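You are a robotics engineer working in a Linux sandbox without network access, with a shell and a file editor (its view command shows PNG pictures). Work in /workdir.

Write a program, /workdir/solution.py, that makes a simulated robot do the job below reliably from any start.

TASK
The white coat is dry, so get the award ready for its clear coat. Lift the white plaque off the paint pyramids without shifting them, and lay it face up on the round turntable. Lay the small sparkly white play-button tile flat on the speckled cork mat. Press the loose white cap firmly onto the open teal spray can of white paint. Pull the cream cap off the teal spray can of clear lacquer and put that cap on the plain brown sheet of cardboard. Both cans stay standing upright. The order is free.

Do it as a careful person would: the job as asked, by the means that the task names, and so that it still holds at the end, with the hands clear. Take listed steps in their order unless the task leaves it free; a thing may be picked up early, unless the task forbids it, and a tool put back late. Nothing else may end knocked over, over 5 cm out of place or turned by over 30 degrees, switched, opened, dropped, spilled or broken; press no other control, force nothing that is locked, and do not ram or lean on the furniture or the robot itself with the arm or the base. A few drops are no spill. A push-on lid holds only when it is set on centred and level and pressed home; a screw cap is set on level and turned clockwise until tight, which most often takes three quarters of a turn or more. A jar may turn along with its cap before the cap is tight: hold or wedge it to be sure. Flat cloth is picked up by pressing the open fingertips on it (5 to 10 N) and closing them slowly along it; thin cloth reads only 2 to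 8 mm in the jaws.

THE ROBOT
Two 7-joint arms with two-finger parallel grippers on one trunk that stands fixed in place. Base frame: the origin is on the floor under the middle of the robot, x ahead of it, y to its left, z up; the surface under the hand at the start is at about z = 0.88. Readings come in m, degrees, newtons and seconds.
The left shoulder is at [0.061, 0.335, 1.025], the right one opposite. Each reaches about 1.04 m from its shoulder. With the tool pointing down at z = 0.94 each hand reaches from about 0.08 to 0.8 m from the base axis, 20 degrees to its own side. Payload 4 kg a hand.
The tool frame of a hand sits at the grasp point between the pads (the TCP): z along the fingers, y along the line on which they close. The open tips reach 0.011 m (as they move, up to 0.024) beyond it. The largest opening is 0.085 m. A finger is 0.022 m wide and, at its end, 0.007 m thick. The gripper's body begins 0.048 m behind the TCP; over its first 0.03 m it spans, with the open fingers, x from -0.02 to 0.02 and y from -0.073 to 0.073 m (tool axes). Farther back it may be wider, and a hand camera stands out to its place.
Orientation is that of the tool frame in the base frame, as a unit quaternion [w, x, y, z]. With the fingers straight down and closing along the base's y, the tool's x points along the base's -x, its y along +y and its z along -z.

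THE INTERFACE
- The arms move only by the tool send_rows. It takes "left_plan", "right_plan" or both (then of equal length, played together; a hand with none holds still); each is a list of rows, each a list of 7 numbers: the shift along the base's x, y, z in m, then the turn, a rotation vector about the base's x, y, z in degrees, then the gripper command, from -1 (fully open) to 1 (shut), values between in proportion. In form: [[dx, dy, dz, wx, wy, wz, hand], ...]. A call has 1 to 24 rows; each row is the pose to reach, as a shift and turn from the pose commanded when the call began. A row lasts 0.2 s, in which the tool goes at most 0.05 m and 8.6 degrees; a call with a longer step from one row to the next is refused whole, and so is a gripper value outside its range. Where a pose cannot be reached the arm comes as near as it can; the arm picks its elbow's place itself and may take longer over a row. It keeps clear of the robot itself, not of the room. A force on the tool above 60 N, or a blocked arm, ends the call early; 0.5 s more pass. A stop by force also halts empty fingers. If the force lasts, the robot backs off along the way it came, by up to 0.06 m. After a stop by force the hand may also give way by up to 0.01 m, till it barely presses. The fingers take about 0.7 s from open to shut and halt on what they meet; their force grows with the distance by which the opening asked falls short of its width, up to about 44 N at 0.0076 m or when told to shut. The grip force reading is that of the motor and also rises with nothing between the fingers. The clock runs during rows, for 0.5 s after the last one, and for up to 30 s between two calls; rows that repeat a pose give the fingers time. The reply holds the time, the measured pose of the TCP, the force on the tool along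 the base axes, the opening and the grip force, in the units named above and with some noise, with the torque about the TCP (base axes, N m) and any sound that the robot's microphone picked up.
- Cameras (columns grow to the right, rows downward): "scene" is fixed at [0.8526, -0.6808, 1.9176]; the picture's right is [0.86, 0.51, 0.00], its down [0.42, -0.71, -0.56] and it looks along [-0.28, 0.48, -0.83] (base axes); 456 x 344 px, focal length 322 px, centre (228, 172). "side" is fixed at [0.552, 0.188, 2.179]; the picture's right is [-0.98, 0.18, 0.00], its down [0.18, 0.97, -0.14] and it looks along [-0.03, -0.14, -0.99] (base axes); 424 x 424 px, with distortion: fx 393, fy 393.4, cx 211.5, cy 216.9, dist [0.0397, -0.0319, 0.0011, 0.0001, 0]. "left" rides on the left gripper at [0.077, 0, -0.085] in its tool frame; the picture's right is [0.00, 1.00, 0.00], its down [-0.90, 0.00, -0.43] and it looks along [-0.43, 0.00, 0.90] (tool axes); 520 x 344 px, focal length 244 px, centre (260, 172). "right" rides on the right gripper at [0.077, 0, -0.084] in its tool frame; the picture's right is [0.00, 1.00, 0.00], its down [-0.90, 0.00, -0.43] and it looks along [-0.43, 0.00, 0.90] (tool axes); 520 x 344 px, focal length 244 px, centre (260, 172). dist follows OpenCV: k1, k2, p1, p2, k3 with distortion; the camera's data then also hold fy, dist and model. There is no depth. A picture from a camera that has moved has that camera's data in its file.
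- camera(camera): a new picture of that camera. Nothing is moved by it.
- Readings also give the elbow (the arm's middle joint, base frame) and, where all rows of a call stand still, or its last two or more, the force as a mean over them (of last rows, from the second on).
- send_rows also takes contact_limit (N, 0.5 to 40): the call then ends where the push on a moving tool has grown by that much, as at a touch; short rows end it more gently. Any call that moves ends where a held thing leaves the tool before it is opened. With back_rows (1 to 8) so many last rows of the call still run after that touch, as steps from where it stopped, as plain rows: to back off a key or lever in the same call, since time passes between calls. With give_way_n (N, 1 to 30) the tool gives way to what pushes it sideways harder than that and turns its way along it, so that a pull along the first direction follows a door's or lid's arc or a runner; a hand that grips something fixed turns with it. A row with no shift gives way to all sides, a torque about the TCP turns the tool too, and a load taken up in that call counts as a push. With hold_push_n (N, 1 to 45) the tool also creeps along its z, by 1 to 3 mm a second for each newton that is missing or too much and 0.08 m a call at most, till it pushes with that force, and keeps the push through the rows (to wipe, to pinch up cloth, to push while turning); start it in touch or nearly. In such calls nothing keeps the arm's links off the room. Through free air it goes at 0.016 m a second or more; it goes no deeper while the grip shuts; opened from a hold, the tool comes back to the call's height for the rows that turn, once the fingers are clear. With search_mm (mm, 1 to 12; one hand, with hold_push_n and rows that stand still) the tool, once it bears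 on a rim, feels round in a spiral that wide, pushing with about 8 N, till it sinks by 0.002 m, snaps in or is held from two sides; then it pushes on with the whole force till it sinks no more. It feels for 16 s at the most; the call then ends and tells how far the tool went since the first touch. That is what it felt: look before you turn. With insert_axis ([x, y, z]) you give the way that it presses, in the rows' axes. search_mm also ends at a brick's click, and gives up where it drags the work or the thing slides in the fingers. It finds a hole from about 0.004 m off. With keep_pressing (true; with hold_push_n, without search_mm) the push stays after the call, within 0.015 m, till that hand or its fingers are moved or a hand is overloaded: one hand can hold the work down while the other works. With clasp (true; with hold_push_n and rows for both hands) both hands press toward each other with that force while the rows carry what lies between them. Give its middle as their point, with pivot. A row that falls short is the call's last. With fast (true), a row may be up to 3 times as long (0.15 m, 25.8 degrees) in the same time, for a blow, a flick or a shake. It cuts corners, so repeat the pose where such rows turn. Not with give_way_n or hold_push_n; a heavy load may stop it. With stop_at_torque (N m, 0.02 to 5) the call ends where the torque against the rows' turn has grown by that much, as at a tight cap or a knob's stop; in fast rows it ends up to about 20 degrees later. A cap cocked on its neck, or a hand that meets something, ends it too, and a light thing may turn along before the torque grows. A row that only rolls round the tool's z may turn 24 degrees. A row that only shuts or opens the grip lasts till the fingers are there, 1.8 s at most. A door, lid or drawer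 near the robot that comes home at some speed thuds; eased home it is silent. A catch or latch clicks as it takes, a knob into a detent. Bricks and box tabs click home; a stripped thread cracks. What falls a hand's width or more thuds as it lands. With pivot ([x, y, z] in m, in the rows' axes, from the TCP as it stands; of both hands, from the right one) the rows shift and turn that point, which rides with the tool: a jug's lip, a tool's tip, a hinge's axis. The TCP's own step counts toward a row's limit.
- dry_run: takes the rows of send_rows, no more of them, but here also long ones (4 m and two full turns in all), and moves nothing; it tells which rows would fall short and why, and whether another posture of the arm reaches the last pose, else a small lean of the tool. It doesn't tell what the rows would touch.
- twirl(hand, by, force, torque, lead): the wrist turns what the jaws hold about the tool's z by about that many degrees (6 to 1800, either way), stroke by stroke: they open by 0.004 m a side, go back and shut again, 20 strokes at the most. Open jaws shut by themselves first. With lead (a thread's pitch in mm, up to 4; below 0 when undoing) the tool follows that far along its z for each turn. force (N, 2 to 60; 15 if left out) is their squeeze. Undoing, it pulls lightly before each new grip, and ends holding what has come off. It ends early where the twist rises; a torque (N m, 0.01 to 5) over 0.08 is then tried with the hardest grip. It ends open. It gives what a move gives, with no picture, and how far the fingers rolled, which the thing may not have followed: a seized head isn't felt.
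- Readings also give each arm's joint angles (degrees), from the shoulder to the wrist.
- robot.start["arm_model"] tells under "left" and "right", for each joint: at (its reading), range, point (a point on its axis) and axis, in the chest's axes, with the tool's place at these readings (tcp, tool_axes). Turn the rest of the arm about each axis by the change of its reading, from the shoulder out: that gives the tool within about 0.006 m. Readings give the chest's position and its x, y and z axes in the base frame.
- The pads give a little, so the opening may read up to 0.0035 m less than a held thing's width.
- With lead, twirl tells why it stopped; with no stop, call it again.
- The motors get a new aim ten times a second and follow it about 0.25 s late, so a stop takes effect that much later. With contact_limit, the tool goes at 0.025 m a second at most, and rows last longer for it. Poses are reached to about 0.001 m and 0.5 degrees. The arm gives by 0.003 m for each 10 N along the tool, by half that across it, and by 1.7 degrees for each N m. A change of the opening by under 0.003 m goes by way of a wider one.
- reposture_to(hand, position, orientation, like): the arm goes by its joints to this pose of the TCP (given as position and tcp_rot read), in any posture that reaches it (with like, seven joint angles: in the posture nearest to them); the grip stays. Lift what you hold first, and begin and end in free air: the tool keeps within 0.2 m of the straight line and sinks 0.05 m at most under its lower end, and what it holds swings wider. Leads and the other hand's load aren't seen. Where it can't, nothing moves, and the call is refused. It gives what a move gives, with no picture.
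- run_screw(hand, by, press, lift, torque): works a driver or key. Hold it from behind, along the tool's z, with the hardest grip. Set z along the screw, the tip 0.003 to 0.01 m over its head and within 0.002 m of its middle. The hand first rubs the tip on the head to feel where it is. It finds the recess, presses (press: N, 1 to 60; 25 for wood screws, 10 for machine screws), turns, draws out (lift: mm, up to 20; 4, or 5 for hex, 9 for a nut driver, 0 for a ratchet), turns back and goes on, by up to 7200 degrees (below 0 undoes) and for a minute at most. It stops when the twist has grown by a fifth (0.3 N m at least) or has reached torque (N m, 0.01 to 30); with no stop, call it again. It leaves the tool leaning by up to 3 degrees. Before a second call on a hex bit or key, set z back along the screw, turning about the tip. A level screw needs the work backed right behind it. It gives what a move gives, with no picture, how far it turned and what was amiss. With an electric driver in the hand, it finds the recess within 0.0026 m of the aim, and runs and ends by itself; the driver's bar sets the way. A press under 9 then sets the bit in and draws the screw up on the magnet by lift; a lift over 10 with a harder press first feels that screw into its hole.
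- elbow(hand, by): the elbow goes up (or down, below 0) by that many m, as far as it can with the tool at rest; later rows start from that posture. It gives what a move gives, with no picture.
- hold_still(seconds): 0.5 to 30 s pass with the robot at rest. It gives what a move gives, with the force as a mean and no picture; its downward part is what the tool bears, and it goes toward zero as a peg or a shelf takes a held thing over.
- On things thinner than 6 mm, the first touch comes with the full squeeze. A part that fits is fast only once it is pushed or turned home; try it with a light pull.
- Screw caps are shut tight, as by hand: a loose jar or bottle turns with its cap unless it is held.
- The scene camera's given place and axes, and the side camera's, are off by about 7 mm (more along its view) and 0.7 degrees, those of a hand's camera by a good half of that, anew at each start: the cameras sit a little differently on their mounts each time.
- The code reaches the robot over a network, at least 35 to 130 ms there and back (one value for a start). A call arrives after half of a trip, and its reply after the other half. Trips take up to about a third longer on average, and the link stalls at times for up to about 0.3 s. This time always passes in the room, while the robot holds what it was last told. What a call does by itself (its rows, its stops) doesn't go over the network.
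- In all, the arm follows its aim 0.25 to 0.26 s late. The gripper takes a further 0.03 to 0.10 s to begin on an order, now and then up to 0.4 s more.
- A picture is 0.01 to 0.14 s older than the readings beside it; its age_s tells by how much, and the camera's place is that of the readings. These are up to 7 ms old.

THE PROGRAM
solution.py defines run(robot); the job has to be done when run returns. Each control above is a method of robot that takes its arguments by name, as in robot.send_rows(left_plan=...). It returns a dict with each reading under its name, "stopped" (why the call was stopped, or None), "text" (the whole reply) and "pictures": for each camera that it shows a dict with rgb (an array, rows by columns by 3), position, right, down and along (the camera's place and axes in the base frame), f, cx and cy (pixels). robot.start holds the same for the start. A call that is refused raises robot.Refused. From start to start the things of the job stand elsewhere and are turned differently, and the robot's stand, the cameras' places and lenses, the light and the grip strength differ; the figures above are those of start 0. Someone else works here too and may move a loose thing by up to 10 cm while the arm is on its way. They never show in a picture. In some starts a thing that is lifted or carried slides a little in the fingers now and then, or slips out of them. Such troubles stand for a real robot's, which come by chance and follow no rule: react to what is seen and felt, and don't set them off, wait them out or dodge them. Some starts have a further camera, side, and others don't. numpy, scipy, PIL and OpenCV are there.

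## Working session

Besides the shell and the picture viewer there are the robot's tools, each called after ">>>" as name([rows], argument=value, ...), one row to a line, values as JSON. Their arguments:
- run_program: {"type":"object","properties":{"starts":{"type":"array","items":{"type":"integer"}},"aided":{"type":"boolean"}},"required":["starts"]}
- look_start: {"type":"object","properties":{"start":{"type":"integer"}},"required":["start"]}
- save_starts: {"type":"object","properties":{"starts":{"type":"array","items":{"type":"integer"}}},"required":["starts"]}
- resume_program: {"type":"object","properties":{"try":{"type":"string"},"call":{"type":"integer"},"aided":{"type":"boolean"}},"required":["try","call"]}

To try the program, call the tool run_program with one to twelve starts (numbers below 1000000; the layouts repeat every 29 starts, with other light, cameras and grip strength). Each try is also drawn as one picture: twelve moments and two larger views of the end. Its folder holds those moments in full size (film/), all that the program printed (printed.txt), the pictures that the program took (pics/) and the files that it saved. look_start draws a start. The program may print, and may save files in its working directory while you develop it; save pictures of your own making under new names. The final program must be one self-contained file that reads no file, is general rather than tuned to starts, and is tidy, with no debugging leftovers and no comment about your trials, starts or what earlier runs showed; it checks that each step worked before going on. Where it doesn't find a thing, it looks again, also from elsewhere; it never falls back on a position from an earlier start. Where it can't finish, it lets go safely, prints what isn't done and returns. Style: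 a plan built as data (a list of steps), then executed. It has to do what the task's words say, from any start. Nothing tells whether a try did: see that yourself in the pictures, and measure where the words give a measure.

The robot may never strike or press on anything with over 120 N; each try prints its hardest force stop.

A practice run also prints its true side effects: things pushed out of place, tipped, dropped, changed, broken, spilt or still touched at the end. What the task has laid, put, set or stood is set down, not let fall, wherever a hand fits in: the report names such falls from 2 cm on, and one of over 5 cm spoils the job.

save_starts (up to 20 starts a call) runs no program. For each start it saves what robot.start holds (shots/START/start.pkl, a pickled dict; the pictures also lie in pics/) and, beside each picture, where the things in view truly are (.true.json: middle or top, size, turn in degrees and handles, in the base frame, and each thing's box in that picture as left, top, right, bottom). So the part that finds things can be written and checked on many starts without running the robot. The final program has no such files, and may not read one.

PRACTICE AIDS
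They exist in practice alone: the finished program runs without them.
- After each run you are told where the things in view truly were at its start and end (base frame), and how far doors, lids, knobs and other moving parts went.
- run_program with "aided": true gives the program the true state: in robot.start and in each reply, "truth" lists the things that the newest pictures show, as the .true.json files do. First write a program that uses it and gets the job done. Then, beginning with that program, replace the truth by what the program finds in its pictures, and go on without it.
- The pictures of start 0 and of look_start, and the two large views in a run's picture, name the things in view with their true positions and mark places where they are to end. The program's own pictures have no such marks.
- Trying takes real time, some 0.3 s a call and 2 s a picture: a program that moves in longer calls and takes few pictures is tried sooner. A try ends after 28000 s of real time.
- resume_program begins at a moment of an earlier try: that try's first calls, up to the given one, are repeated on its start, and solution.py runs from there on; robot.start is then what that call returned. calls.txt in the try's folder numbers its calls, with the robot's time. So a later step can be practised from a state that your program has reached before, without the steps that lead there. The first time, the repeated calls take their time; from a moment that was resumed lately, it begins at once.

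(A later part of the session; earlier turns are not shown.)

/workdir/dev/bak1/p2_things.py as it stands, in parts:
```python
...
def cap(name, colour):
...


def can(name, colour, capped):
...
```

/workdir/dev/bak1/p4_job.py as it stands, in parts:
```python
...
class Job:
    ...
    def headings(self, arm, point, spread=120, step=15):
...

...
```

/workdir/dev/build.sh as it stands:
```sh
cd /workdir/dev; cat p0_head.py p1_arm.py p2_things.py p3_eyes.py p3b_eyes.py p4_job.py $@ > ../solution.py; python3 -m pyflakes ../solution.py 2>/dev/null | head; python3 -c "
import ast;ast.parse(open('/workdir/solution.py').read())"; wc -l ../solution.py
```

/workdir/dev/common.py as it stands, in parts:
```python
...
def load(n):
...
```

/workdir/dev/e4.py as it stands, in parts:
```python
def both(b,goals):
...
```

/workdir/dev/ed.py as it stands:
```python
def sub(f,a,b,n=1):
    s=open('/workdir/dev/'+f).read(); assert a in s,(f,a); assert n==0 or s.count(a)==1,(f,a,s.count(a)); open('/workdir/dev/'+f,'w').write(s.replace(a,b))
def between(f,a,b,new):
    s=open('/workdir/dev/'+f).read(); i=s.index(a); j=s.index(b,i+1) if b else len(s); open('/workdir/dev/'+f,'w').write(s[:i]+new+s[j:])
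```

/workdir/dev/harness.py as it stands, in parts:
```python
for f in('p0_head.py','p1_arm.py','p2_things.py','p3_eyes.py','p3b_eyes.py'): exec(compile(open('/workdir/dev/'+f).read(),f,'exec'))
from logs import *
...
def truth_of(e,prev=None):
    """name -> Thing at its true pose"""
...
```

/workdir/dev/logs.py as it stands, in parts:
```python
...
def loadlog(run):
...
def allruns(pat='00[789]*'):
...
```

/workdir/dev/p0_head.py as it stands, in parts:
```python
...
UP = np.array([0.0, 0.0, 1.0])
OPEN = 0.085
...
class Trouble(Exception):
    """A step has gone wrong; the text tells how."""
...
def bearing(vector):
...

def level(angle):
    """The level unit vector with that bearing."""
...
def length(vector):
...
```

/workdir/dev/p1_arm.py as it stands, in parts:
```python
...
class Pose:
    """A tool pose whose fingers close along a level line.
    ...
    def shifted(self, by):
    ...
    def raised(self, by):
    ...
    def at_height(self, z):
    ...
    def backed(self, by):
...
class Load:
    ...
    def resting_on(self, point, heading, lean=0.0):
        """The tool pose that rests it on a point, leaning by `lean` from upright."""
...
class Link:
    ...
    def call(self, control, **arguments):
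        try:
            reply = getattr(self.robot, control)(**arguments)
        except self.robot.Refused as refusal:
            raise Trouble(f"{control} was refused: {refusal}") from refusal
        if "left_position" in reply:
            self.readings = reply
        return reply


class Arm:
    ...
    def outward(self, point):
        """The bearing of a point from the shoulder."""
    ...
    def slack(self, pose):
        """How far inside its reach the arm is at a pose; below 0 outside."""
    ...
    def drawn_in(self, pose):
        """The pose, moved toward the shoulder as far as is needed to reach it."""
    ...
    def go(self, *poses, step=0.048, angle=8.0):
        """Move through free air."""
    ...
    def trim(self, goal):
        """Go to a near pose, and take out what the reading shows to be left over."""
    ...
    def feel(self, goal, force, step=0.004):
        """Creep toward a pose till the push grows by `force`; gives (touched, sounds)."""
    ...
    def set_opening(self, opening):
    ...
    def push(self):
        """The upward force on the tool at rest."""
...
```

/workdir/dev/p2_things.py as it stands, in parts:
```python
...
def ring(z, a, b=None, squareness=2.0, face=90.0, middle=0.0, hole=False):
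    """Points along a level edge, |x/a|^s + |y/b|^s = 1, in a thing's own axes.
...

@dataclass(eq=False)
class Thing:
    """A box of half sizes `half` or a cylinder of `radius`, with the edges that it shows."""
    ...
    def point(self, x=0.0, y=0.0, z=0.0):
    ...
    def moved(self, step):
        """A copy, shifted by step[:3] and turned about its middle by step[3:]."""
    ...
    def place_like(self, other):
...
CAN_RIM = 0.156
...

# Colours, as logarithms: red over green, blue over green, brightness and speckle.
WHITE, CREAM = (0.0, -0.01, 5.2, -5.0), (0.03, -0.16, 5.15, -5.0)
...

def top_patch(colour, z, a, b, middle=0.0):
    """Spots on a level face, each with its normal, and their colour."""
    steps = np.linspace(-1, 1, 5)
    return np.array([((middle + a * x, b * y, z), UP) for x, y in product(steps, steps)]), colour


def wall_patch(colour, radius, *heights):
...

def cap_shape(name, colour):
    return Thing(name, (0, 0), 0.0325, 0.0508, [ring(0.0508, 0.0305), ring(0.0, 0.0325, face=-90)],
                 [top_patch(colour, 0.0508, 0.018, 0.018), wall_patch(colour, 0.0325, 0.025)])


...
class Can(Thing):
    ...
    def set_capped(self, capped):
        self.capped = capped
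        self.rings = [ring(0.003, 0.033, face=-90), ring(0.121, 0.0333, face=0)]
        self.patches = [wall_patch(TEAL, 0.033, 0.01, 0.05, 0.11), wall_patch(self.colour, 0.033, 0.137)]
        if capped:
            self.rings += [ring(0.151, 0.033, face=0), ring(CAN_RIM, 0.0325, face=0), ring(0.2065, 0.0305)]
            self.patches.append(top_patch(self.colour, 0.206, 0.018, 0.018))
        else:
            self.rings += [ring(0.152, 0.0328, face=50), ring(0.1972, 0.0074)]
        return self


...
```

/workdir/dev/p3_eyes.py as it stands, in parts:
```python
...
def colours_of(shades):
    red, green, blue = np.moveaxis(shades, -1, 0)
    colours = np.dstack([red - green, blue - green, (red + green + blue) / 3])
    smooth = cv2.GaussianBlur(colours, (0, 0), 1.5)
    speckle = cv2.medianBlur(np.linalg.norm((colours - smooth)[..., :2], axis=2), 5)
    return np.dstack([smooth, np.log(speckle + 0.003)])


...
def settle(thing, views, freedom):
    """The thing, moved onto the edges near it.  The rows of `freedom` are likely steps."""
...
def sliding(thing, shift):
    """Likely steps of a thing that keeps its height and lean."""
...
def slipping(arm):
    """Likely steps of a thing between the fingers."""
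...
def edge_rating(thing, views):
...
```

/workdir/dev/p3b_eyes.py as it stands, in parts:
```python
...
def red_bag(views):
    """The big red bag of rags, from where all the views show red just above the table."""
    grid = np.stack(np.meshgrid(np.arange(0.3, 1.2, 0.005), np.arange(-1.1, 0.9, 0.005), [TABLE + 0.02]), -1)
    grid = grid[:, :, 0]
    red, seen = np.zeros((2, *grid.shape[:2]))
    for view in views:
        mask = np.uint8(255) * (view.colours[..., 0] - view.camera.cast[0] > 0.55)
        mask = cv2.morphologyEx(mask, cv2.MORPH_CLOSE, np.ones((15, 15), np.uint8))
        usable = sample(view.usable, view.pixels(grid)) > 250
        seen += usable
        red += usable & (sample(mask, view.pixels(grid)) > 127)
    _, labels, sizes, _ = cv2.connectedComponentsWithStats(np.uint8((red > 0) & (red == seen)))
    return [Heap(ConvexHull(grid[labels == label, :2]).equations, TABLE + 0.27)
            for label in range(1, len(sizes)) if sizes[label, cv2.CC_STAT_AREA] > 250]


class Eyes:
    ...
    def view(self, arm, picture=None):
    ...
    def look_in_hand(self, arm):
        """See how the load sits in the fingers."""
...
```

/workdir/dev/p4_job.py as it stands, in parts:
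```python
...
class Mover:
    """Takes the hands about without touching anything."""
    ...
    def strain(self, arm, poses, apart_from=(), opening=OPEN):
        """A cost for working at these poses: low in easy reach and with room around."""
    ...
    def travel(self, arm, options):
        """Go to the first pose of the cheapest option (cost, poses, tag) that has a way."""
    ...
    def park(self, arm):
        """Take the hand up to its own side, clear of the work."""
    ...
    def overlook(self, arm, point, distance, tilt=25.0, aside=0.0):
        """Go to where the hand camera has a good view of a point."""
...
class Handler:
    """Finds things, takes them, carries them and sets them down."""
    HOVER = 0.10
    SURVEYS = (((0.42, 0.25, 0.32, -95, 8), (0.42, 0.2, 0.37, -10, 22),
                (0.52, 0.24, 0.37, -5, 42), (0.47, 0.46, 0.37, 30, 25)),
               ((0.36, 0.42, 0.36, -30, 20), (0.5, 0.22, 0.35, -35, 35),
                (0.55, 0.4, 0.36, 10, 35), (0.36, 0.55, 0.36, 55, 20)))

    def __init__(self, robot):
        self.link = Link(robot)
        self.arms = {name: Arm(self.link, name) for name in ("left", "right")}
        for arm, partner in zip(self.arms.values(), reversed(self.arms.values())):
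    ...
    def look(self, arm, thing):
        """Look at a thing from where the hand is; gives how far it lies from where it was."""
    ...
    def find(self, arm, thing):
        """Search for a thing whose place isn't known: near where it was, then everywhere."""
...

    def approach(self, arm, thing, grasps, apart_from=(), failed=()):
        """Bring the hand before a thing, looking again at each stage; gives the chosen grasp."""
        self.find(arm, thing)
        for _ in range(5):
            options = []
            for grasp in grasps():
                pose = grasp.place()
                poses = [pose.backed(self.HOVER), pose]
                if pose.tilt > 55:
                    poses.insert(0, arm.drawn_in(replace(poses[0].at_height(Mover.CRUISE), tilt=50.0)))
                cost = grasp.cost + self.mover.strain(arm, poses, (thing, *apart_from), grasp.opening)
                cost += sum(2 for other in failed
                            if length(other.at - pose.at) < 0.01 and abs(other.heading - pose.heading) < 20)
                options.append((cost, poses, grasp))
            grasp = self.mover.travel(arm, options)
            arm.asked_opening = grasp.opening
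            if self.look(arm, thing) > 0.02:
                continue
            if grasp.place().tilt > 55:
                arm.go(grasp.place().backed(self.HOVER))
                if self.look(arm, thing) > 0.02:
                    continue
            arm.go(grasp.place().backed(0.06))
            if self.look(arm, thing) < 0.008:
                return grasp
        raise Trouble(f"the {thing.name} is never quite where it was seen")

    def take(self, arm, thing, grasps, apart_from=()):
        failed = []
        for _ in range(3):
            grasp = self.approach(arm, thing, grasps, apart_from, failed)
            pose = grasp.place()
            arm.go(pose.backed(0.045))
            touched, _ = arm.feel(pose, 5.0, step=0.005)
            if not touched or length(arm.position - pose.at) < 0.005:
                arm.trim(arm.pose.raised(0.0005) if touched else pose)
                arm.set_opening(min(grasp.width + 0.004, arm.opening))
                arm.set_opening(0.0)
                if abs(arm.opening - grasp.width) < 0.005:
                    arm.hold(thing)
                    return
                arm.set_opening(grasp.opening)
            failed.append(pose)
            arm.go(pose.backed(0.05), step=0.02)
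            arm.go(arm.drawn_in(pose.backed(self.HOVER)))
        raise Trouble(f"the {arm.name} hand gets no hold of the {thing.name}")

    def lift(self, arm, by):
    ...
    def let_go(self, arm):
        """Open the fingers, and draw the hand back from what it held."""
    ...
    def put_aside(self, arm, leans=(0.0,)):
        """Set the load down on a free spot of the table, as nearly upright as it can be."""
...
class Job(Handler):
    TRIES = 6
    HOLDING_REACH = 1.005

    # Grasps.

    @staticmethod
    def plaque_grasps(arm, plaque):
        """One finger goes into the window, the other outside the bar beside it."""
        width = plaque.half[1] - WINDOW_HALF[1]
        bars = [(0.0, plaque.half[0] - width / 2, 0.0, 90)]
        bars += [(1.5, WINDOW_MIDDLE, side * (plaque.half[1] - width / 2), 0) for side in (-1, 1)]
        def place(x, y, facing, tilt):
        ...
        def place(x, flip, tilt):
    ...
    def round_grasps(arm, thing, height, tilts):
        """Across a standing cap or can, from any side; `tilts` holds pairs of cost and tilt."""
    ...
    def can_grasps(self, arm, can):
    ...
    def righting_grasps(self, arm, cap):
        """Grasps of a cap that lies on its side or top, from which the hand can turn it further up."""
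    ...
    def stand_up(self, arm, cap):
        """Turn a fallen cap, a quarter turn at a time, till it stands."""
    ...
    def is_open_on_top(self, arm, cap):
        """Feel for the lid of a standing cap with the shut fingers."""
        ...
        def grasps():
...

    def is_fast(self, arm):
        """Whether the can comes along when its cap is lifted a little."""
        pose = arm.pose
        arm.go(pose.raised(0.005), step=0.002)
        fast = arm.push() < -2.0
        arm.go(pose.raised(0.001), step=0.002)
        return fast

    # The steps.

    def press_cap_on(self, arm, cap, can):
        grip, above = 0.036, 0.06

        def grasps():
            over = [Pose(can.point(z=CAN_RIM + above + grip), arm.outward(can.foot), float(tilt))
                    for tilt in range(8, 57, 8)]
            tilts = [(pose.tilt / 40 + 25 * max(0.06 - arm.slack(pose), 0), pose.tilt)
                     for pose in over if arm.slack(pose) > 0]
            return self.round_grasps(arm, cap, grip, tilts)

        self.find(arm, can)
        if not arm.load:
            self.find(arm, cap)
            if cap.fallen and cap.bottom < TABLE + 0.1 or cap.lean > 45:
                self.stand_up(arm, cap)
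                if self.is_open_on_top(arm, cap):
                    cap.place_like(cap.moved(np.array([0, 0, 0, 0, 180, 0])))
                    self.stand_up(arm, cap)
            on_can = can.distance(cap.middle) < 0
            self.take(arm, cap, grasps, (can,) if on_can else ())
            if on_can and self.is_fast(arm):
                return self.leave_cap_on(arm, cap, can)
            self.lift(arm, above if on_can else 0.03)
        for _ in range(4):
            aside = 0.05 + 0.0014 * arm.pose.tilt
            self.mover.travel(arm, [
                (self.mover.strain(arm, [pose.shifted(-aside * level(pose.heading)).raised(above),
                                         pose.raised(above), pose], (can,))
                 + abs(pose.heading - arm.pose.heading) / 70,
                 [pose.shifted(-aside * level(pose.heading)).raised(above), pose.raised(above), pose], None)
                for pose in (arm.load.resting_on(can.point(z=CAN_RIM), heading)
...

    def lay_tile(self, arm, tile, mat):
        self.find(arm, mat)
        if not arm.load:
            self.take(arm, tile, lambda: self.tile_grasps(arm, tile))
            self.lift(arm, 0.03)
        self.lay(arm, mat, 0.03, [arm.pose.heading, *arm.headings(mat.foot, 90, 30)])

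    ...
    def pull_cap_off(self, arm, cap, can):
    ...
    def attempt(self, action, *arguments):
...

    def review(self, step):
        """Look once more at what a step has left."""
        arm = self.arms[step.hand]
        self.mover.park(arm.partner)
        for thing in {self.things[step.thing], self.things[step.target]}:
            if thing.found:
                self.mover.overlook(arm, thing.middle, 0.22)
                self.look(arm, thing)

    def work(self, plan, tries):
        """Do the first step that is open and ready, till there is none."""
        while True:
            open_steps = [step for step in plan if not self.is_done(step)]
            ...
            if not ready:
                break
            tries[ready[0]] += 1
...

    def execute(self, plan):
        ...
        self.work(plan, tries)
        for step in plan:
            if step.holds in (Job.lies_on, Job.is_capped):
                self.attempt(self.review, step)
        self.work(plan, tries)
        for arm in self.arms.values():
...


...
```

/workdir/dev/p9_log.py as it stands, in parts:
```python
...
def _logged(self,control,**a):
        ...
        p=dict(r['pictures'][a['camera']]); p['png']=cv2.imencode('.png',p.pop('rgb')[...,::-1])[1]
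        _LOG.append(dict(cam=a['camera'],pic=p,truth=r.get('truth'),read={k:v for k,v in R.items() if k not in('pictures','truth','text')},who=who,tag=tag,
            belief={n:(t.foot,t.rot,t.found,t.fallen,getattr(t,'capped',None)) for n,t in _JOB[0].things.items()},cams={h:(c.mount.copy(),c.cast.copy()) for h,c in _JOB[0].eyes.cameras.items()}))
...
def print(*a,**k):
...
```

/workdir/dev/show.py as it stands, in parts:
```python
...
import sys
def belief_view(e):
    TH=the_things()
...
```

```bash
cd /workdir/runs; grep -n ">>\|FAIL\|\[.*->" 009_start8/trace.txt | cut -c1-260 | head -40
```

```text
38:#14 camera left look_in_hand<lift<press_cap_on white cap [white cap [0.44, 0.15, 0.905]->[0.441, 0.151, 0.936] yaw -90.0 tilt 0]
41:>> Trouble: the white cap has slipped from the fingers.
45:#15 camera left find<press_cap_on white cap [white cap [0.441, 0.151, 0.936]->[0.487, 0.238, 0.905] yaw -87.0 tilt 0]
75:#22 camera left look_in_hand<lift<press_cap_on white cap [white cap [0.487, 0.238, 0.905]->[0.488, 0.239, 0.935] yaw -87.0 tilt 0]
78:#23 camera left look_in_hand<press_cap_on white cap [white cap [0.488, 0.239, 0.935]->[0.51, 0.299, 1.12] yaw -90.0 tilt 3]
83:#25 camera left look_in_hand<press_cap_on white cap [white cap [0.51, 0.3, 1.121]->[0.571, 0.197, 1.12] yaw -90.0 tilt 3]
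86:#26 camera left look_in_hand<press_cap_on white cap [white cap [0.571, 0.197, 1.12]->[0.572, 0.196, 1.09] yaw -90.0 tilt 3]
94:#27 camera left look<look<leave_cap_on<press_cap_on white can [white cap [0.572, 0.196, 1.09]->[0.57, 0.199, 1.061] yaw -90.0 tilt 0]
108:#30 camera left look_in_hand<lift<lay_tile tile [tile [0.349, 0.082, 0.883]->[0.35, 0.082, 0.913] yaw 79.0 tilt 0]
111:>> Trouble: the tile has slipped from the fingers.
115:#31 camera left find<approach<take<lay_tile tile [tile [0.35, 0.082, 0.913]->[0.396, 0.259, 0.883] yaw 90.0 tilt 0]
134:#36 camera left look_in_hand<lift<lay_tile tile [tile [0.396, 0.259, 0.883]->[0.397, 0.259, 0.913] yaw 90.0 tilt 0]
137:#37 camera left look_in_hand<carry<lay<lay_tile tile [tile [0.397, 0.259, 0.913]->[0.441, 0.577, 0.918] yaw 122.0 tilt 0]
147:#39 camera left look<look<lay<lay_tile tile [tile [0.441, 0.576, 0.918]->[0.441, 0.578, 0.888] yaw 122.0 tilt 0]
163:#42 camera right look_in_hand<lift<lay_plaque plaque [plaque [0.589, -0.073, 0.936]->[0.588, -0.072, 0.958] yaw -90.0 tilt 0]
167:#43 camera right look_in_hand<carry<lay<lay_plaque plaque [plaque [0.588, -0.072, 0.958]->[0.46, -0.299, 0.948] yaw -90.0 tilt 0]
177:#45 camera right look<look<lay<lay_plaque plaque [plaque [0.46, -0.3, 0.949]->[0.46, -0.301, 0.918] yaw -90.0 tilt 0]
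194:#49 camera right look_in_hand<lift<shift_can<pull_cap_off lacquer can [lacquer can [0.784, -0.495, 0.97]->[0.785, -0.495, 0.979] yaw 53.0 tilt 0] [cream cap [0.784, -0.495, 1.061]->[0.785, -0.495, 1.07] yaw 53.0 tilt 0]
197:#50 camera right look_in_hand<carry<shift_can<pull_cap_off lacquer can [lacquer can [0.785, -0.495, 0.979]->[0.709, -0.408, 0.978] yaw 53.0 tilt 0] [cream cap [0.785, -0.495, 1.07]->[0.709, -0.408, 1.069] yaw 53.0 tilt 0]
205:#51 camera right look<look<shift_can<pull_cap_off lacquer can [lacquer can [0.709, -0.408, 0.978]->[0.709, -0.407, 0.97] yaw 53.0 tilt 0] [cream cap [0.709, -0.408, 1.069]->[0.709, -0.407, 1.061] yaw 53.0 tilt 0]
237:#57 camera right look_in_hand<pull_cap_off cream cap [cream cap [0.71, -0.407, 1.061]->[0.709, -0.408, 1.13] yaw 54.0 tilt 0]
246:#58 camera right look_in_hand<carry<lay<lay_cap cream cap [cream cap [0.709, -0.408, 1.13]->[0.504, -0.533, 0.935] yaw 51.0 tilt 0]
256:#60 camera right look<look<lay<lay_cap cream cap [cream cap [0.504, -0.533, 0.936]->[0.504, -0.53, 0.906] yaw 51.0 tilt 0]
273:#64 camera right look_in_hand<lift<shift_can<put_back lacquer can [lacquer can [0.709, -0.407, 0.97]->[0.709, -0.407, 0.978] yaw 53.0 tilt 0]
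276:#65 camera right look_in_hand<carry<shift_can<put_back lacquer can [lacquer can [0.709, -0.407, 0.978]->[0.785, -0.496, 0.978] yaw 53.0 tilt 0]
284:#66 camera right look<look<shift_can<put_back lacquer can [lacquer can [0.785, -0.496, 0.978]->[0.785, -0.495, 0.97] yaw 53.0 tilt 0]
310:>> Done: press the white cap onto the can of white paint
311:>> Done: lay the tile on the cork mat
312:>> Done: lay the plaque on the turntable
313:>> Done: pull the cream cap off the can of lacquer
314:>> Done: put the cream cap on the cardboard
315:>> Done: leave the can of lacquer standing in its place
```

```bash
cd /workdir/dev; export OMP_NUM_THREADS=1 OPENBLAS_NUM_THREADS=1; mkdir -p bak2; cp p*.py bak2/; cat > e1.py <<'EOF'
from ed import *
between('p2_things.py','# Colours, as logarithms','def top_patch','''# Colours, as logarithms: red over blue, their mean over green, brightness and speckle.
WHITE, CREAM = (0.01, -0.01, 5.2, -5.05), (0.16, -0.06, 5.15, -5.05)
TEAL, SPARKLY = (-0.07, -0.03, 4.3, -4.1), (-0.03, -0.01, 5.3, -3.7)
CORK, BROWN, WOOD = (0.5, -0.065, 4.9, -4.2), (0.35, 0.0, 4.5, -4.6), (0.27, -0.05, 5.1, -4.7)
SHADE = np.array([0.05, 0.0, -0.35, 0.25])
COLOUR_SPREAD = (0.14, 0.04, 0.6, 0.6)


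''')
sub('p2_things.py','wall_patch(colour, 0.0325, 0.025)','wall_patch(colour + SHADE, 0.0325, 0.025)')
sub('p2_things.py','''self.patches = [wall_patch(TEAL, 0.033, 0.01, 0.05, 0.11), wall_patch(self.colour, 0.033, 0.137)]''','''self.patches = [wall_patch(TEAL, 0.033, 0.01, 0.05, 0.11),
                        wall_patch(self.colour + SHADE / 2, 0.033, 0.137)]''')
sub('p3_eyes.py','''    colours = np.dstack([red - green, blue - green, (red + green + blue) / 3])
    smooth = cv2.GaussianBlur(colours, (0, 0), 1.5)
    speckle = cv2.medianBlur(np.linalg.norm((colours - smooth)[..., :2], axis=2), 5)
''','''    colours = np.dstack([red - blue, (red + blue) / 2 - green, (red + green + blue) / 3])
    smooth = cv2.GaussianBlur(colours, (0, 0), 1.5)
    warmth, tint, _ = np.moveaxis(colours - smooth, -1, 0)
    speckle = cv2.medianBlur(np.sqrt(warmth ** 2 / 2 + 2 * tint ** 2), 5)
''')
sub('p3b_eyes.py','''        mask = np.uint8(255) * (view.colours[..., 0] - view.camera.cast[0] > 0.55)
''','''        mask = np.uint8(255) * ((view.colours - view.camera.cast) @ (0.5, 1, 0, 0) > 0.55)
''')
EOF
python3 e1.py; cat t2.py; sed -i 's/{h:Camera(\*c) for h,c in e\[.cams.\].items()}/{h:Camera(c[0],newcast(c[1],e)) for h,c in e["cams"].items()}/' show.py; sed -i 's/^def belief_view(e):/def newcast(c,e): return c if e.get("v2") else np.array([c[0]-c[1],(c[0]+c[1])\/2,0,0])\ndef belief_view(e):/' show.py; sed -i 's/who=who,tag=tag,/who=who,tag=tag,v2=True,/' p9_log.py; head -12 show.py
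```

```text
exec(open('harness.py').read())
import sys,time
cv2.setNumThreads(1)
for r in allruns(sys.argv[3] if len(sys.argv)>3 else '00[78]*')[int(sys.argv[1])::int(sys.argv[2])]:
    L=loadlog(r); T={}; es=[e for e in L[:13] if e['cam'] in('left','right') and e['tag'] is None and('survey' in e['who'] or e['who']=='start')]
    for e in L[:12]: T.update(truth_of(e))
    TH=the_things(); eyes=Eyes(None,{'left':0,'right':0},TH); t0=time.time()
    views=[make_view(e,eyes.cameras) for e in es]
    for v in views: v.things=TH.values()
    F=[t for n,t in TH.items() if n!='cream cap']
    eyes.survey(views,F); bag=red_bag(views)
    print(r,'t %.0f'%(time.time()-t0),' | '.join('%s %.1f,%.1f %.0f %.2f'%(f.name[:7],*((f.foot-T[f.name].foot)[:2]*1000),wrap(f.yaw-T[f.name].yaw,90) if not f.radius else 0,rating(f,views)) for f in F),'bag',[round(float(b.distance(TH['lacquer can'].foot))-.033,3) for b in bag],flush=True)
    pickle.dump({h:(c.mount,c.cast) for h,c in eyes.cameras.items()},open(f'cal_{r}.pkl','wb'))
    X,Y=np.meshgrid(np.arange(0.3,1.2,0.002),np.arange(-1.0,-0.1,0.002),indexing='ij'); G=np.dstack([X,Y,np.full_like(X,TABLE+.02)])
    v=[v for v in views if v.cam=='right'][3]; im=sample(v.rgb,v.pixels(G))
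    for b in bag: im[abs(b.distance(G))<0.002]=(0,255,0)
    pickle.dump(im,open(f'/tmp/bag_{r}.pkl','wb'))
exec(open('/workdir/dev/harness.py').read())
import sys
def newcast(c,e): return c if e.get("v2") else np.array([c[0]-c[1],(c[0]+c[1])/2,0,0])
def belief_view(e):
    TH=the_things()
    for n,(f,r,found,fallen,capped) in e['belief'].items():
        t=TH[n]; t.foot,t.rot,t.found,t.fallen=f,r,found,fallen
        if capped is not None: t.set_capped(capped)
    v=make_view(e,{h:Camera(c[0],newcast(c[1],e)) for h,c in e["cams"].items()}); v.things=TH.values(); return v,TH
if __name__=='__main__':
    ims=[];lab=[]
    for a in sys.argv[2:]:
```

```bash
cd /workdir/dev; export OMP_NUM_THREADS=1 OPENBLAS_NUM_THREADS=1; cat > t6.py <<'EOF'
from show import *
cv2.setNumThreads(1)
S=[]
for r in allruns('009*'):
    L=loadlog(r)
    for i,e in enumerate(L):
        n=e['tag']
        if n not in('white cap','cream cap') or 'belief' not in e or i>75: continue
        T=truth_of(e)
        if n in T and T[n].tilt<1:
            v,TH=belief_view(e); 
            if 'in_hand' in e['who']: v.things=[]
            d=v.eye-T[n].point(z=0.05); S.append((v,T[n],'in_hand' in e['who'],np.degrees(np.arccos(d[2]/length(d))),length(d)))
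print(len(S))
B=[ring(0,0.0325,face=-90)]
for name,rings in [('cur',[ring(.0508,.0305)]),
   ('out48',[ring(.048,.0325,face=45)]),('out49',[ring(.049,.0325,face=45)]),('out50',[ring(.050,.0325,face=60)]),('50 .032',[ring(.050,.032)]),('50 .0315',[ring(.050,.0315)]),
   ('two48',[ring(.0508,.0305),ring(.048,.0325,face=45)]),('two49',[ring(.0508,.0305),ring(.049,.0325,face=45)]),('two48b',[ring(.05,.0305),ring(.048,.0325,face=45)]),('two47',[ring(.05,.030),ring(.047,.0325,face=45)])]:
    out=[]
    for v,t,inh,ang,dist in S:
        th=replace(t,rings=rings+B)
        F=slipping(v.arm)[:3] if inh else sliding(th,0.003)
        g=settle(settle(th,[v],F),[v],F)
        a=level(bearing(v.eye-t.foot)); e=(g.foot-t.foot)*1000
        out.append([inh,ang,e@a,e@np.cross(UP,a),e[2],edge_rating(g,[v])*100])
    o=np.array(out)
    print(name.ljust(9),end=' ')
    for lab,m in (('hand',o[:,0]==1),('axis',(o[:,0]==0)&(o[:,1]<18)),('mid',(o[:,0]==0)&(o[:,1]>=18))):
        print(lab,m.sum(),np.median(o[m,2:],0).round(1),'sd',o[m,2:].std(0).round(1),end=' | ')
    print()
EOF
python3 t6.py
```

```text
104
cur       hand 48 [ 0.2  0.4  0.1 55.9] sd [0.9 1.  0.8 6. ] | axis 37 [-0.1  0.6  0.  57.5] sd [0.9 1.  0.  9.9] | mid 19 [-0.3  0.3  0.  66. ] sd [ 1.   0.9  0.  20.8] | 
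out48     hand 48 [-0.1  0.4 -1.2 52.2] sd [1.2 1.1 1.9 4.6] | axis 37 [-0.2  0.6  0.  66.7] sd [0.7 0.8 0.  5.4] | mid 19 [-0.4  0.4  0.  60.7] sd [ 1.6  0.9  0.  19.2] | 
out49     hand 48 [-0.1  0.4 -2.2 52.2] sd [1.2 1.1 1.9 4.4] | axis 37 [ 0.   0.6  0.  65.3] sd [0.8 0.8 0.  7.2] | mid 19 [-0.1  0.4  0.  57.8] sd [ 1.6  0.9  0.  18.7] | 
out50     hand 48 [-0.2  0.4 -3.1 54.4] sd [1.2 1.1 2.  3.2] | axis 37 [ 0.2  0.6  0.  62.9] sd [0.9 0.8 0.  8.8] | mid 19 [ 0.   0.5  0.  54.9] sd [ 1.5  0.8  0.  18.3] | 
50 .032   hand 48 [-0.   0.4 -1.7 54.6] sd [1.1 1.1 1.6 3.4] | axis 37 [ 0.   0.6  0.  69.5] sd [0.7 0.9 0.  5. ] | mid 19 [ 0.   0.4  0.  59.9] sd [ 1.4  0.9  0.  19.5] | 
50 .0315  hand 48 [ 0.2  0.4 -0.6 54.2] sd [1.1 1.1 1.2 3.4] | axis 37 [-0.   0.6  0.  67.6] sd [0.7 0.9 0.  4.2] | mid 19 [-0.4  0.4  0.  64.6] sd [ 1.1  0.8  0.  20.3] | 
two48     hand 48 [ 0.   0.4 -0.4 57. ] sd [0.9 1.1 0.7 3.8] | axis 37 [-0.2  0.6  0.  64.7] sd [0.7 0.8 0.  4.9] | mid 19 [-0.5  0.4  0.  65.3] sd [ 1.1  0.9  0.  20.4] | 
two49     hand 48 [-0.1  0.4 -0.6 52. ] sd [0.9 1.1 1.1 4.7] | axis 37 [-0.1  0.6  0.  62.3] sd [0.6 0.8 0.  5.7] | mid 19 [-0.4  0.4  0.  62.3] sd [ 1.1  0.9  0.  20.1] | 
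two48b    hand 48 [-0.1  0.4  0.1 53.3] sd [0.9 1.1 0.9 4.4] | axis 37 [-0.2  0.6  0.  63.1] sd [0.7 0.8 0.  5.9] | mid 19 [-0.7  0.4  0.  64.1] sd [ 1.1  0.9  0.  20.2] | 
two47     hand 48 [ 0.2  0.4  1.2 50.4] sd [0.9 1.1 0.9 5.6] | axis 37 [-0.4  0.6  0.  57.2] sd [0.7 0.8 0.  6.6] | mid 19 [-0.6  0.4  0.  60.8] sd [ 1.1  0.9  0.  19.3] | 
```

```bash
cd /workdir/dev; export OMP_NUM_THREADS=1 OPENBLAS_NUM_THREADS=1; python3 t2.py 0 1 '009*'
```

```text
009_start0 t 55 white c 0.7,0.8 0 0.69 | lacquer 1.5,-0.2 0 0.73 | turntab -0.3,-0.3 0 0.76 | plaque 0.6,0.5 0 0.66 | white c 0.4,0.3 0 0.72 | tile 0.4,0.5 -0 0.80 | mat 0.9,-0.2 0 0.70 | cardboa -1.8,-1.5 -2 0.59 bag [0.162]
009_start15 t 55 white c 0.3,0.5 0 0.68 | lacquer 0.5,-0.4 0 0.72 | turntab -0.7,-0.1 0 0.79 | plaque 0.0,0.4 -0 0.67 | white c -0.2,0.4 0 0.72 | tile -0.1,0.3 -0 0.79 | mat 0.6,0.1 0 0.71 | cardboa 0.3,-2.1 -1 0.62 bag [0.182]
009_start17 t 57 white c -0.2,1.2 0 0.63 | lacquer 0.1,-0.4 0 0.70 | turntab -0.1,0.5 0 0.77 | plaque 0.1,0.9 0 0.69 | white c -0.4,0.9 0 0.67 | tile -0.6,0.8 1 0.81 | mat -0.5,1.0 0 0.68 | cardboa 2.6,1.3 -1 0.68 bag [0.211]
009_start26 t 54 white c -0.3,0.5 0 0.68 | lacquer 0.1,-1.5 0 0.65 | turntab -1.1,-0.9 0 0.76 | plaque -0.4,-0.2 0 0.66 | white c -0.6,0.3 0 0.68 | tile -0.6,0.1 0 0.80 | mat -0.4,0.1 -0 0.68 | cardboa -0.7,-0.3 -2 0.71 bag [0.171]
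009_start3 t 54 white c -1.0,0.6 0 0.68 | lacquer 1.1,-0.2 0 0.64 | turntab -0.5,-0.7 0 0.78 | plaque -0.4,0.2 0 0.69 | white c -0.8,-0.1 0 0.73 | tile -0.8,0.3 0 0.75 | mat -1.0,-0.9 -0 0.68 | cardboa 3.0,0.0 -2 0.69 bag [0.124]
009_start41 t 49 white c 1.5,-0.1 0 0.68 | lacquer 1.3,0.3 0 0.72 | turntab 0.3,-0.0 0 0.76 | plaque 0.8,0.1 0 0.68 | white c 0.2,-0.4 0 0.71 | tile 0.4,-0.3 -0 0.83 | mat 0.2,-0.7 0 0.71 | cardboa 0.3,3.0 -1 0.48 bag [0.287]
009_start8 t 50 white c -0.2,0.4 0 0.66 | lacquer 0.5,0.1 0 0.64 | turntab -1.5,-0.7 0 0.78 | plaque -0.7,-0.4 0 0.63 | white c -0.5,-0.0 0 0.68 | tile -0.6,-0.2 1 0.80 | mat -0.9,0.2 -0 0.73 | cardboa -2.1,0.9 -2 0.67 bag [0.06]
009_start9 t 53 white c 1.1,1.0 0 0.68 | lacquer -0.0,-0.9 0 0.50 | turntab -0.4,0.2 0 0.75 | plaque 0.3,0.8 -0 0.70 | white c 0.4,0.8 0 0.69 | tile 0.2,0.8 -0 0.76 | mat 0.4,1.3 1 0.69 | cardboa -1.4,-2.6 -1 0.56 bag [0.018]
```

```bash
cd /workdir/dev; cat > e2.py <<'EOF'
from ed import *
between('p2_things.py','def cap_shape','@dataclass(eq=False)\nclass Can','''def cap_rings(z):
    """The edges of a cap whose rim is at that height."""
    return [ring(z, 0.0325, face=-90), ring(z + 0.048, 0.0325, face=45), ring(z + 0.0508, 0.0305)]


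def cap_shape(name, colour):
    patches = [top_patch(colour, 0.0508, 0.018, 0.018), wall_patch(colour + SHADE, 0.0325, 0.025)]
    return Thing(name, (0, 0), 0.0325, 0.0508, cap_rings(0.0), patches)


''')
sub('p2_things.py','''[ring(0.151, 0.033, face=0), ring(CAN_RIM, 0.0325, face=0), ring(0.2065, 0.0305)]''','''[ring(0.151, 0.033, face=0), *cap_rings(CAN_RIM)]''')

between('p4_job.py','    def approach(self','    def take(self','''    def choose(self, arm, thing, grasps, apart_from, failed):
        """Go to where the best of the grasps begins, shunning poses that have failed."""
        options = []
        for grasp in grasps:
            pose = grasp.place()
            poses = [pose.backed(self.HOVER), pose]
            if pose.tilt > self.SIDEWAYS:
                poses.insert(0, arm.drawn_in(replace(poses[0].at_height(Mover.CRUISE), tilt=50.0)))
            cost = grasp.cost + self.mover.strain(arm, poses, (thing, *apart_from), grasp.opening)
            cost += sum(2 for other in failed
                        if length(other.at - pose.at) < 0.01 and abs(other.heading - pose.heading) < 20)
            options.append((cost, poses, grasp))
        grasp = self.mover.travel(arm, options)
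        arm.asked_opening = grasp.opening
        return grasp

    def close_in(self, arm, thing, grasp):
        """Bring the hand before a thing, looking at each stage; gives whether it stayed put."""
        for distance in (self.HOVER, 0.06) if grasp.place().tilt > self.SIDEWAYS else (0.06,):
            if self.look(arm, thing) > 0.02:
                return False
            arm.go(grasp.place().backed(distance))
        return self.look(arm, thing) < 0.008

    def approach(self, arm, thing, grasps, apart_from=(), failed=()):
        """Bring the hand before a thing for one of `grasps()`, and give that one."""
        self.find(arm, thing)
        failed = list(failed)
        for _ in range(5):
            grasp = self.choose(arm, thing, grasps(), apart_from, failed)
            failed.append(grasp.place())
            if self.close_in(arm, thing, grasp):
                return grasp
        raise Trouble(f"the {thing.name} is never quite where it was seen")

''')
sub('p4_job.py','    HOVER = 0.10\n','    HOVER, SIDEWAYS = 0.10, 55.0\n')

between('p4_job.py','    def is_fast(self','    def lay_tile(self','''    def is_fast(self, arm):
        """Whether the can comes along when its cap is lifted a little."""
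        pose = arm.pose
        arm.go(pose.raised(0.005), step=0.002)
        fast = arm.push() < -2.0
        arm.go(pose.raised(0.001), step=0.002)
        return fast

    def capping_grasps(self, arm, cap, can):
        """Grasps of a cap with which the arm also reaches over the can."""
        grip = 0.036
        over = [Pose(can.point(z=CAN_RIM + self.OVER_NOZZLE + grip), arm.outward(can.foot), float(tilt))
                for tilt in range(8, 57, 8)]
        tilts = [(pose.tilt / 40 + 25 * max(0.06 - arm.slack(pose), 0), pose.tilt)
                 for pose in over if arm.slack(pose) > 0]
        return self.round_grasps(arm, cap, grip, tilts)

    def turn_lid_up(self, arm, cap):
        """See to it that a cap which fell stands with its opening down."""
        self.stand_up(arm, cap)
        if self.is_open_on_top(arm, cap):
            cap.place_like(cap.moved(np.array([0, 0, 0, 0, 180, 0])))
            self.stand_up(arm, cap)

    def bring_beside(self, arm, can):
        """Hold the cap just short of the can's top, where the camera shows them both."""
        aside = 0.05 + 0.0014 * arm.pose.tilt
        for _ in range(4):
            options = []
            for heading in arm.headings(can.foot, 90):
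                seat = arm.load.resting_on(can.point(z=CAN_RIM), heading)
                over = seat.raised(self.OVER_NOZZLE)
                poses = [over.shifted(-aside * level(heading)), over, seat]
                cost = self.mover.strain(arm, poses, (can,)) + abs(heading - arm.pose.heading) / 70
                options.append((cost, poses, None))
            self.mover.travel(arm, options)
            self.eyes.look_in_hand(arm)
            if self.look(arm, can) < 0.02:
                return
        raise Trouble(f"the cap cannot be brought to the {can.name}")

    def press_home(self, arm, can):
        """Lower the held cap onto the can and press it; gives whether it holds."""
        def seat():
            return arm.load.resting_on(can.point(z=CAN_RIM), arm.pose.heading)

        for height in (self.OVER_NOZZLE, 0.03):
            arm.go(seat().raised(height), step=0.015)
            self.eyes.look_in_hand(arm)
        arm.trim(seat().raised(0.02))
        _, sounds = arm.feel(seat().raised(-0.022), 22.0, step=0.002)
        return "snap" in sounds or self.is_fast(arm)

    def leave_cap_on(self, arm, cap, can):
        self.let_go(arm)
        cap.found, cap.fallen = False, False
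        can.set_capped(True)
        self.look(arm, can)

    # The steps.

    def press_cap_on(self, arm, cap, can):
        self.find(arm, can)
        if not arm.load:
            self.find(arm, cap)
            on_can = can.distance(cap.middle) < 0
            if cap.lean > 45 or cap.fallen and not on_can:
                self.turn_lid_up(arm, cap)
            self.take(arm, cap, lambda: self.capping_grasps(arm, cap, can), (can,) if on_can else ())
            if on_can and self.is_fast(arm):
                self.leave_cap_on(arm, cap, can)
                return
            self.lift(arm, self.OVER_NOZZLE if on_can else 0.03)
        self.bring_beside(arm, can)
        if not self.press_home(arm, can):
            self.lift(arm, self.OVER_NOZZLE)
            self.put_aside(arm)
            raise Trouble(f"the {cap.name} does not snap on")
        self.leave_cap_on(arm, cap, can)

''')
sub('p4_job.py','    HOLDING_REACH = 1.005\n','    HOLDING_REACH, OVER_NOZZLE = 1.005, 0.06\n')
between('p4_job.py','    def review(self','    def work(self','''    def review(self, arm, thing):
        """Look once more at a thing that a step has left."""
        if thing.found:
            self.mover.park(arm.partner)
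            self.mover.overlook(arm, thing.middle, 0.22)
            self.look(arm, thing)

''')
sub('p4_job.py','''        for step in plan:
            if step.holds in (Job.lies_on, Job.is_capped):
                self.attempt(self.review, step)
''','''        for name, hand in {name: step.hand for step in plan for name in (step.thing, step.target)}.items():
            self.attempt(self.review, self.arms[hand], self.things[name])
''')
EOF
python3 e2.py; sh build.sh p9_log.py
```

```text
1716 ../solution.py
```

```bash
cd /workdir/dev; cat > mk_tests.py <<'EOF'
import pickle,sys
modes=eval(sys.argv[1]); key={}
for s,m in modes.items():
    st=pickle.load(open(f'/workdir/shots/{s}/start.pkl','rb')); key[tuple(round(v,2) for v in [*st['left_position'],*st['right_position']])]=m
open('p8_tests.py','w').write(f'\n\n_MODES={key!r}\n'+open('p8_body.py').read())
EOF
cat > p8_body.py <<'EOF'
_survey=Job.survey
def _drop(self,arm):
    """let the load fall, as in a slip"""
    thing=arm.load.thing; arm.load=None; arm.set_opening(OPEN); thing.found,thing.fallen=False,True
    arm.go(arm.drawn_in(arm.pose.backed(0.06)),step=0.02)
def _staged(self):
    _survey(self)
    here=np.array([*self.link.robot.start['left_position'],*self.link.robot.start['right_position']])
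    mode=_MODES[min(_MODES,key=lambda k:length(here-k))]; print('MODE',mode)
    T=self.things; L,R=self.arms['left'],self.arms['right']
    if mode in('side','upside'):
        cap=T['white cap']; self.mover.park(R)
        self.take(L,cap,lambda:self.round_grasps(L,cap,0.028,[(0,50.0),(0.2,60.0)])); self.lift(L,0.03); self.put_aside(L,(90.0,-90.0))
        if mode=='upside':
            self.take(L,cap,lambda:self.righting_grasps(L,cap)[:4]); self.lift(L,0.03); self.put_aside(L,(180.0,))
        cap.found,cap.fallen=False,True
    if mode.startswith('capdrop'):
        cap=T['white cap']; self.mover.park(R); can=T['white can']
        self.take(L,cap,lambda:self.capping_grasps(L,cap,can)); self.lift(L,0.03); self.bring_beside(L,can)
        if mode=='capdrop_over':
            L.go(L.load.resting_on(can.point(z=CAN_RIM),L.pose.heading).raised(0.06),step=0.015)
        if mode=='capdrop_low':
            for h in(0.06,0.025): L.go(L.load.resting_on(can.point(z=CAN_RIM),L.pose.heading).raised(h),step=0.015)
        if mode=='capdrop_half':
            L.go(L.load.resting_on(can.point(z=CAN_RIM),L.pose.heading).raised(0.06).shifted(-0.03*level(L.pose.heading)),step=0.015)
        _drop(self,L)
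    if mode.startswith('plaque'):
        share=float(mode[6:]); p=T['plaque']; tt=T['turntable']; self.mover.park(L)
        self.take(R,p,lambda:self.plaque_grasps(R,p),(tt,self.pyramids)); self.lift(R,0.022)
        R.go(R.pose.shifted(share*(tt.foot-p.foot)*(1,1,0)),step=0.02); _drop(self,R)
    if mode=='can':
        can=T['lacquer can']; self.mover.park(L)
        self.take(R,can,lambda:self.can_grasps(R,can)); can.home=can.foot; self.lift(R,0.008); _drop(self,R)
    if mode.startswith('cream'):
        can=T['lacquer can']; cap=T['cream cap']; self.mover.park(L); self.pull_cap_off(R,cap,can)
        if mode=='cream_half': R.go(R.pose.shifted(-0.035*level(R.pose.heading)),step=0.015)
        _drop(self,R)
    print('STAGED')
Job.survey=_staged
EOF
python3 mk_tests.py "{0:'side',1:'upside',2:'capdrop_over',3:'capdrop_low',4:'capdrop_half',5:'plaque0.0',6:'plaque0.35',7:'plaque0.7',10:'can',11:'cream_half',12:'cream_over',13:'side'}"; sh build.sh p8_tests.py p9_log.py
```

```text
1758 ../solution.py
```

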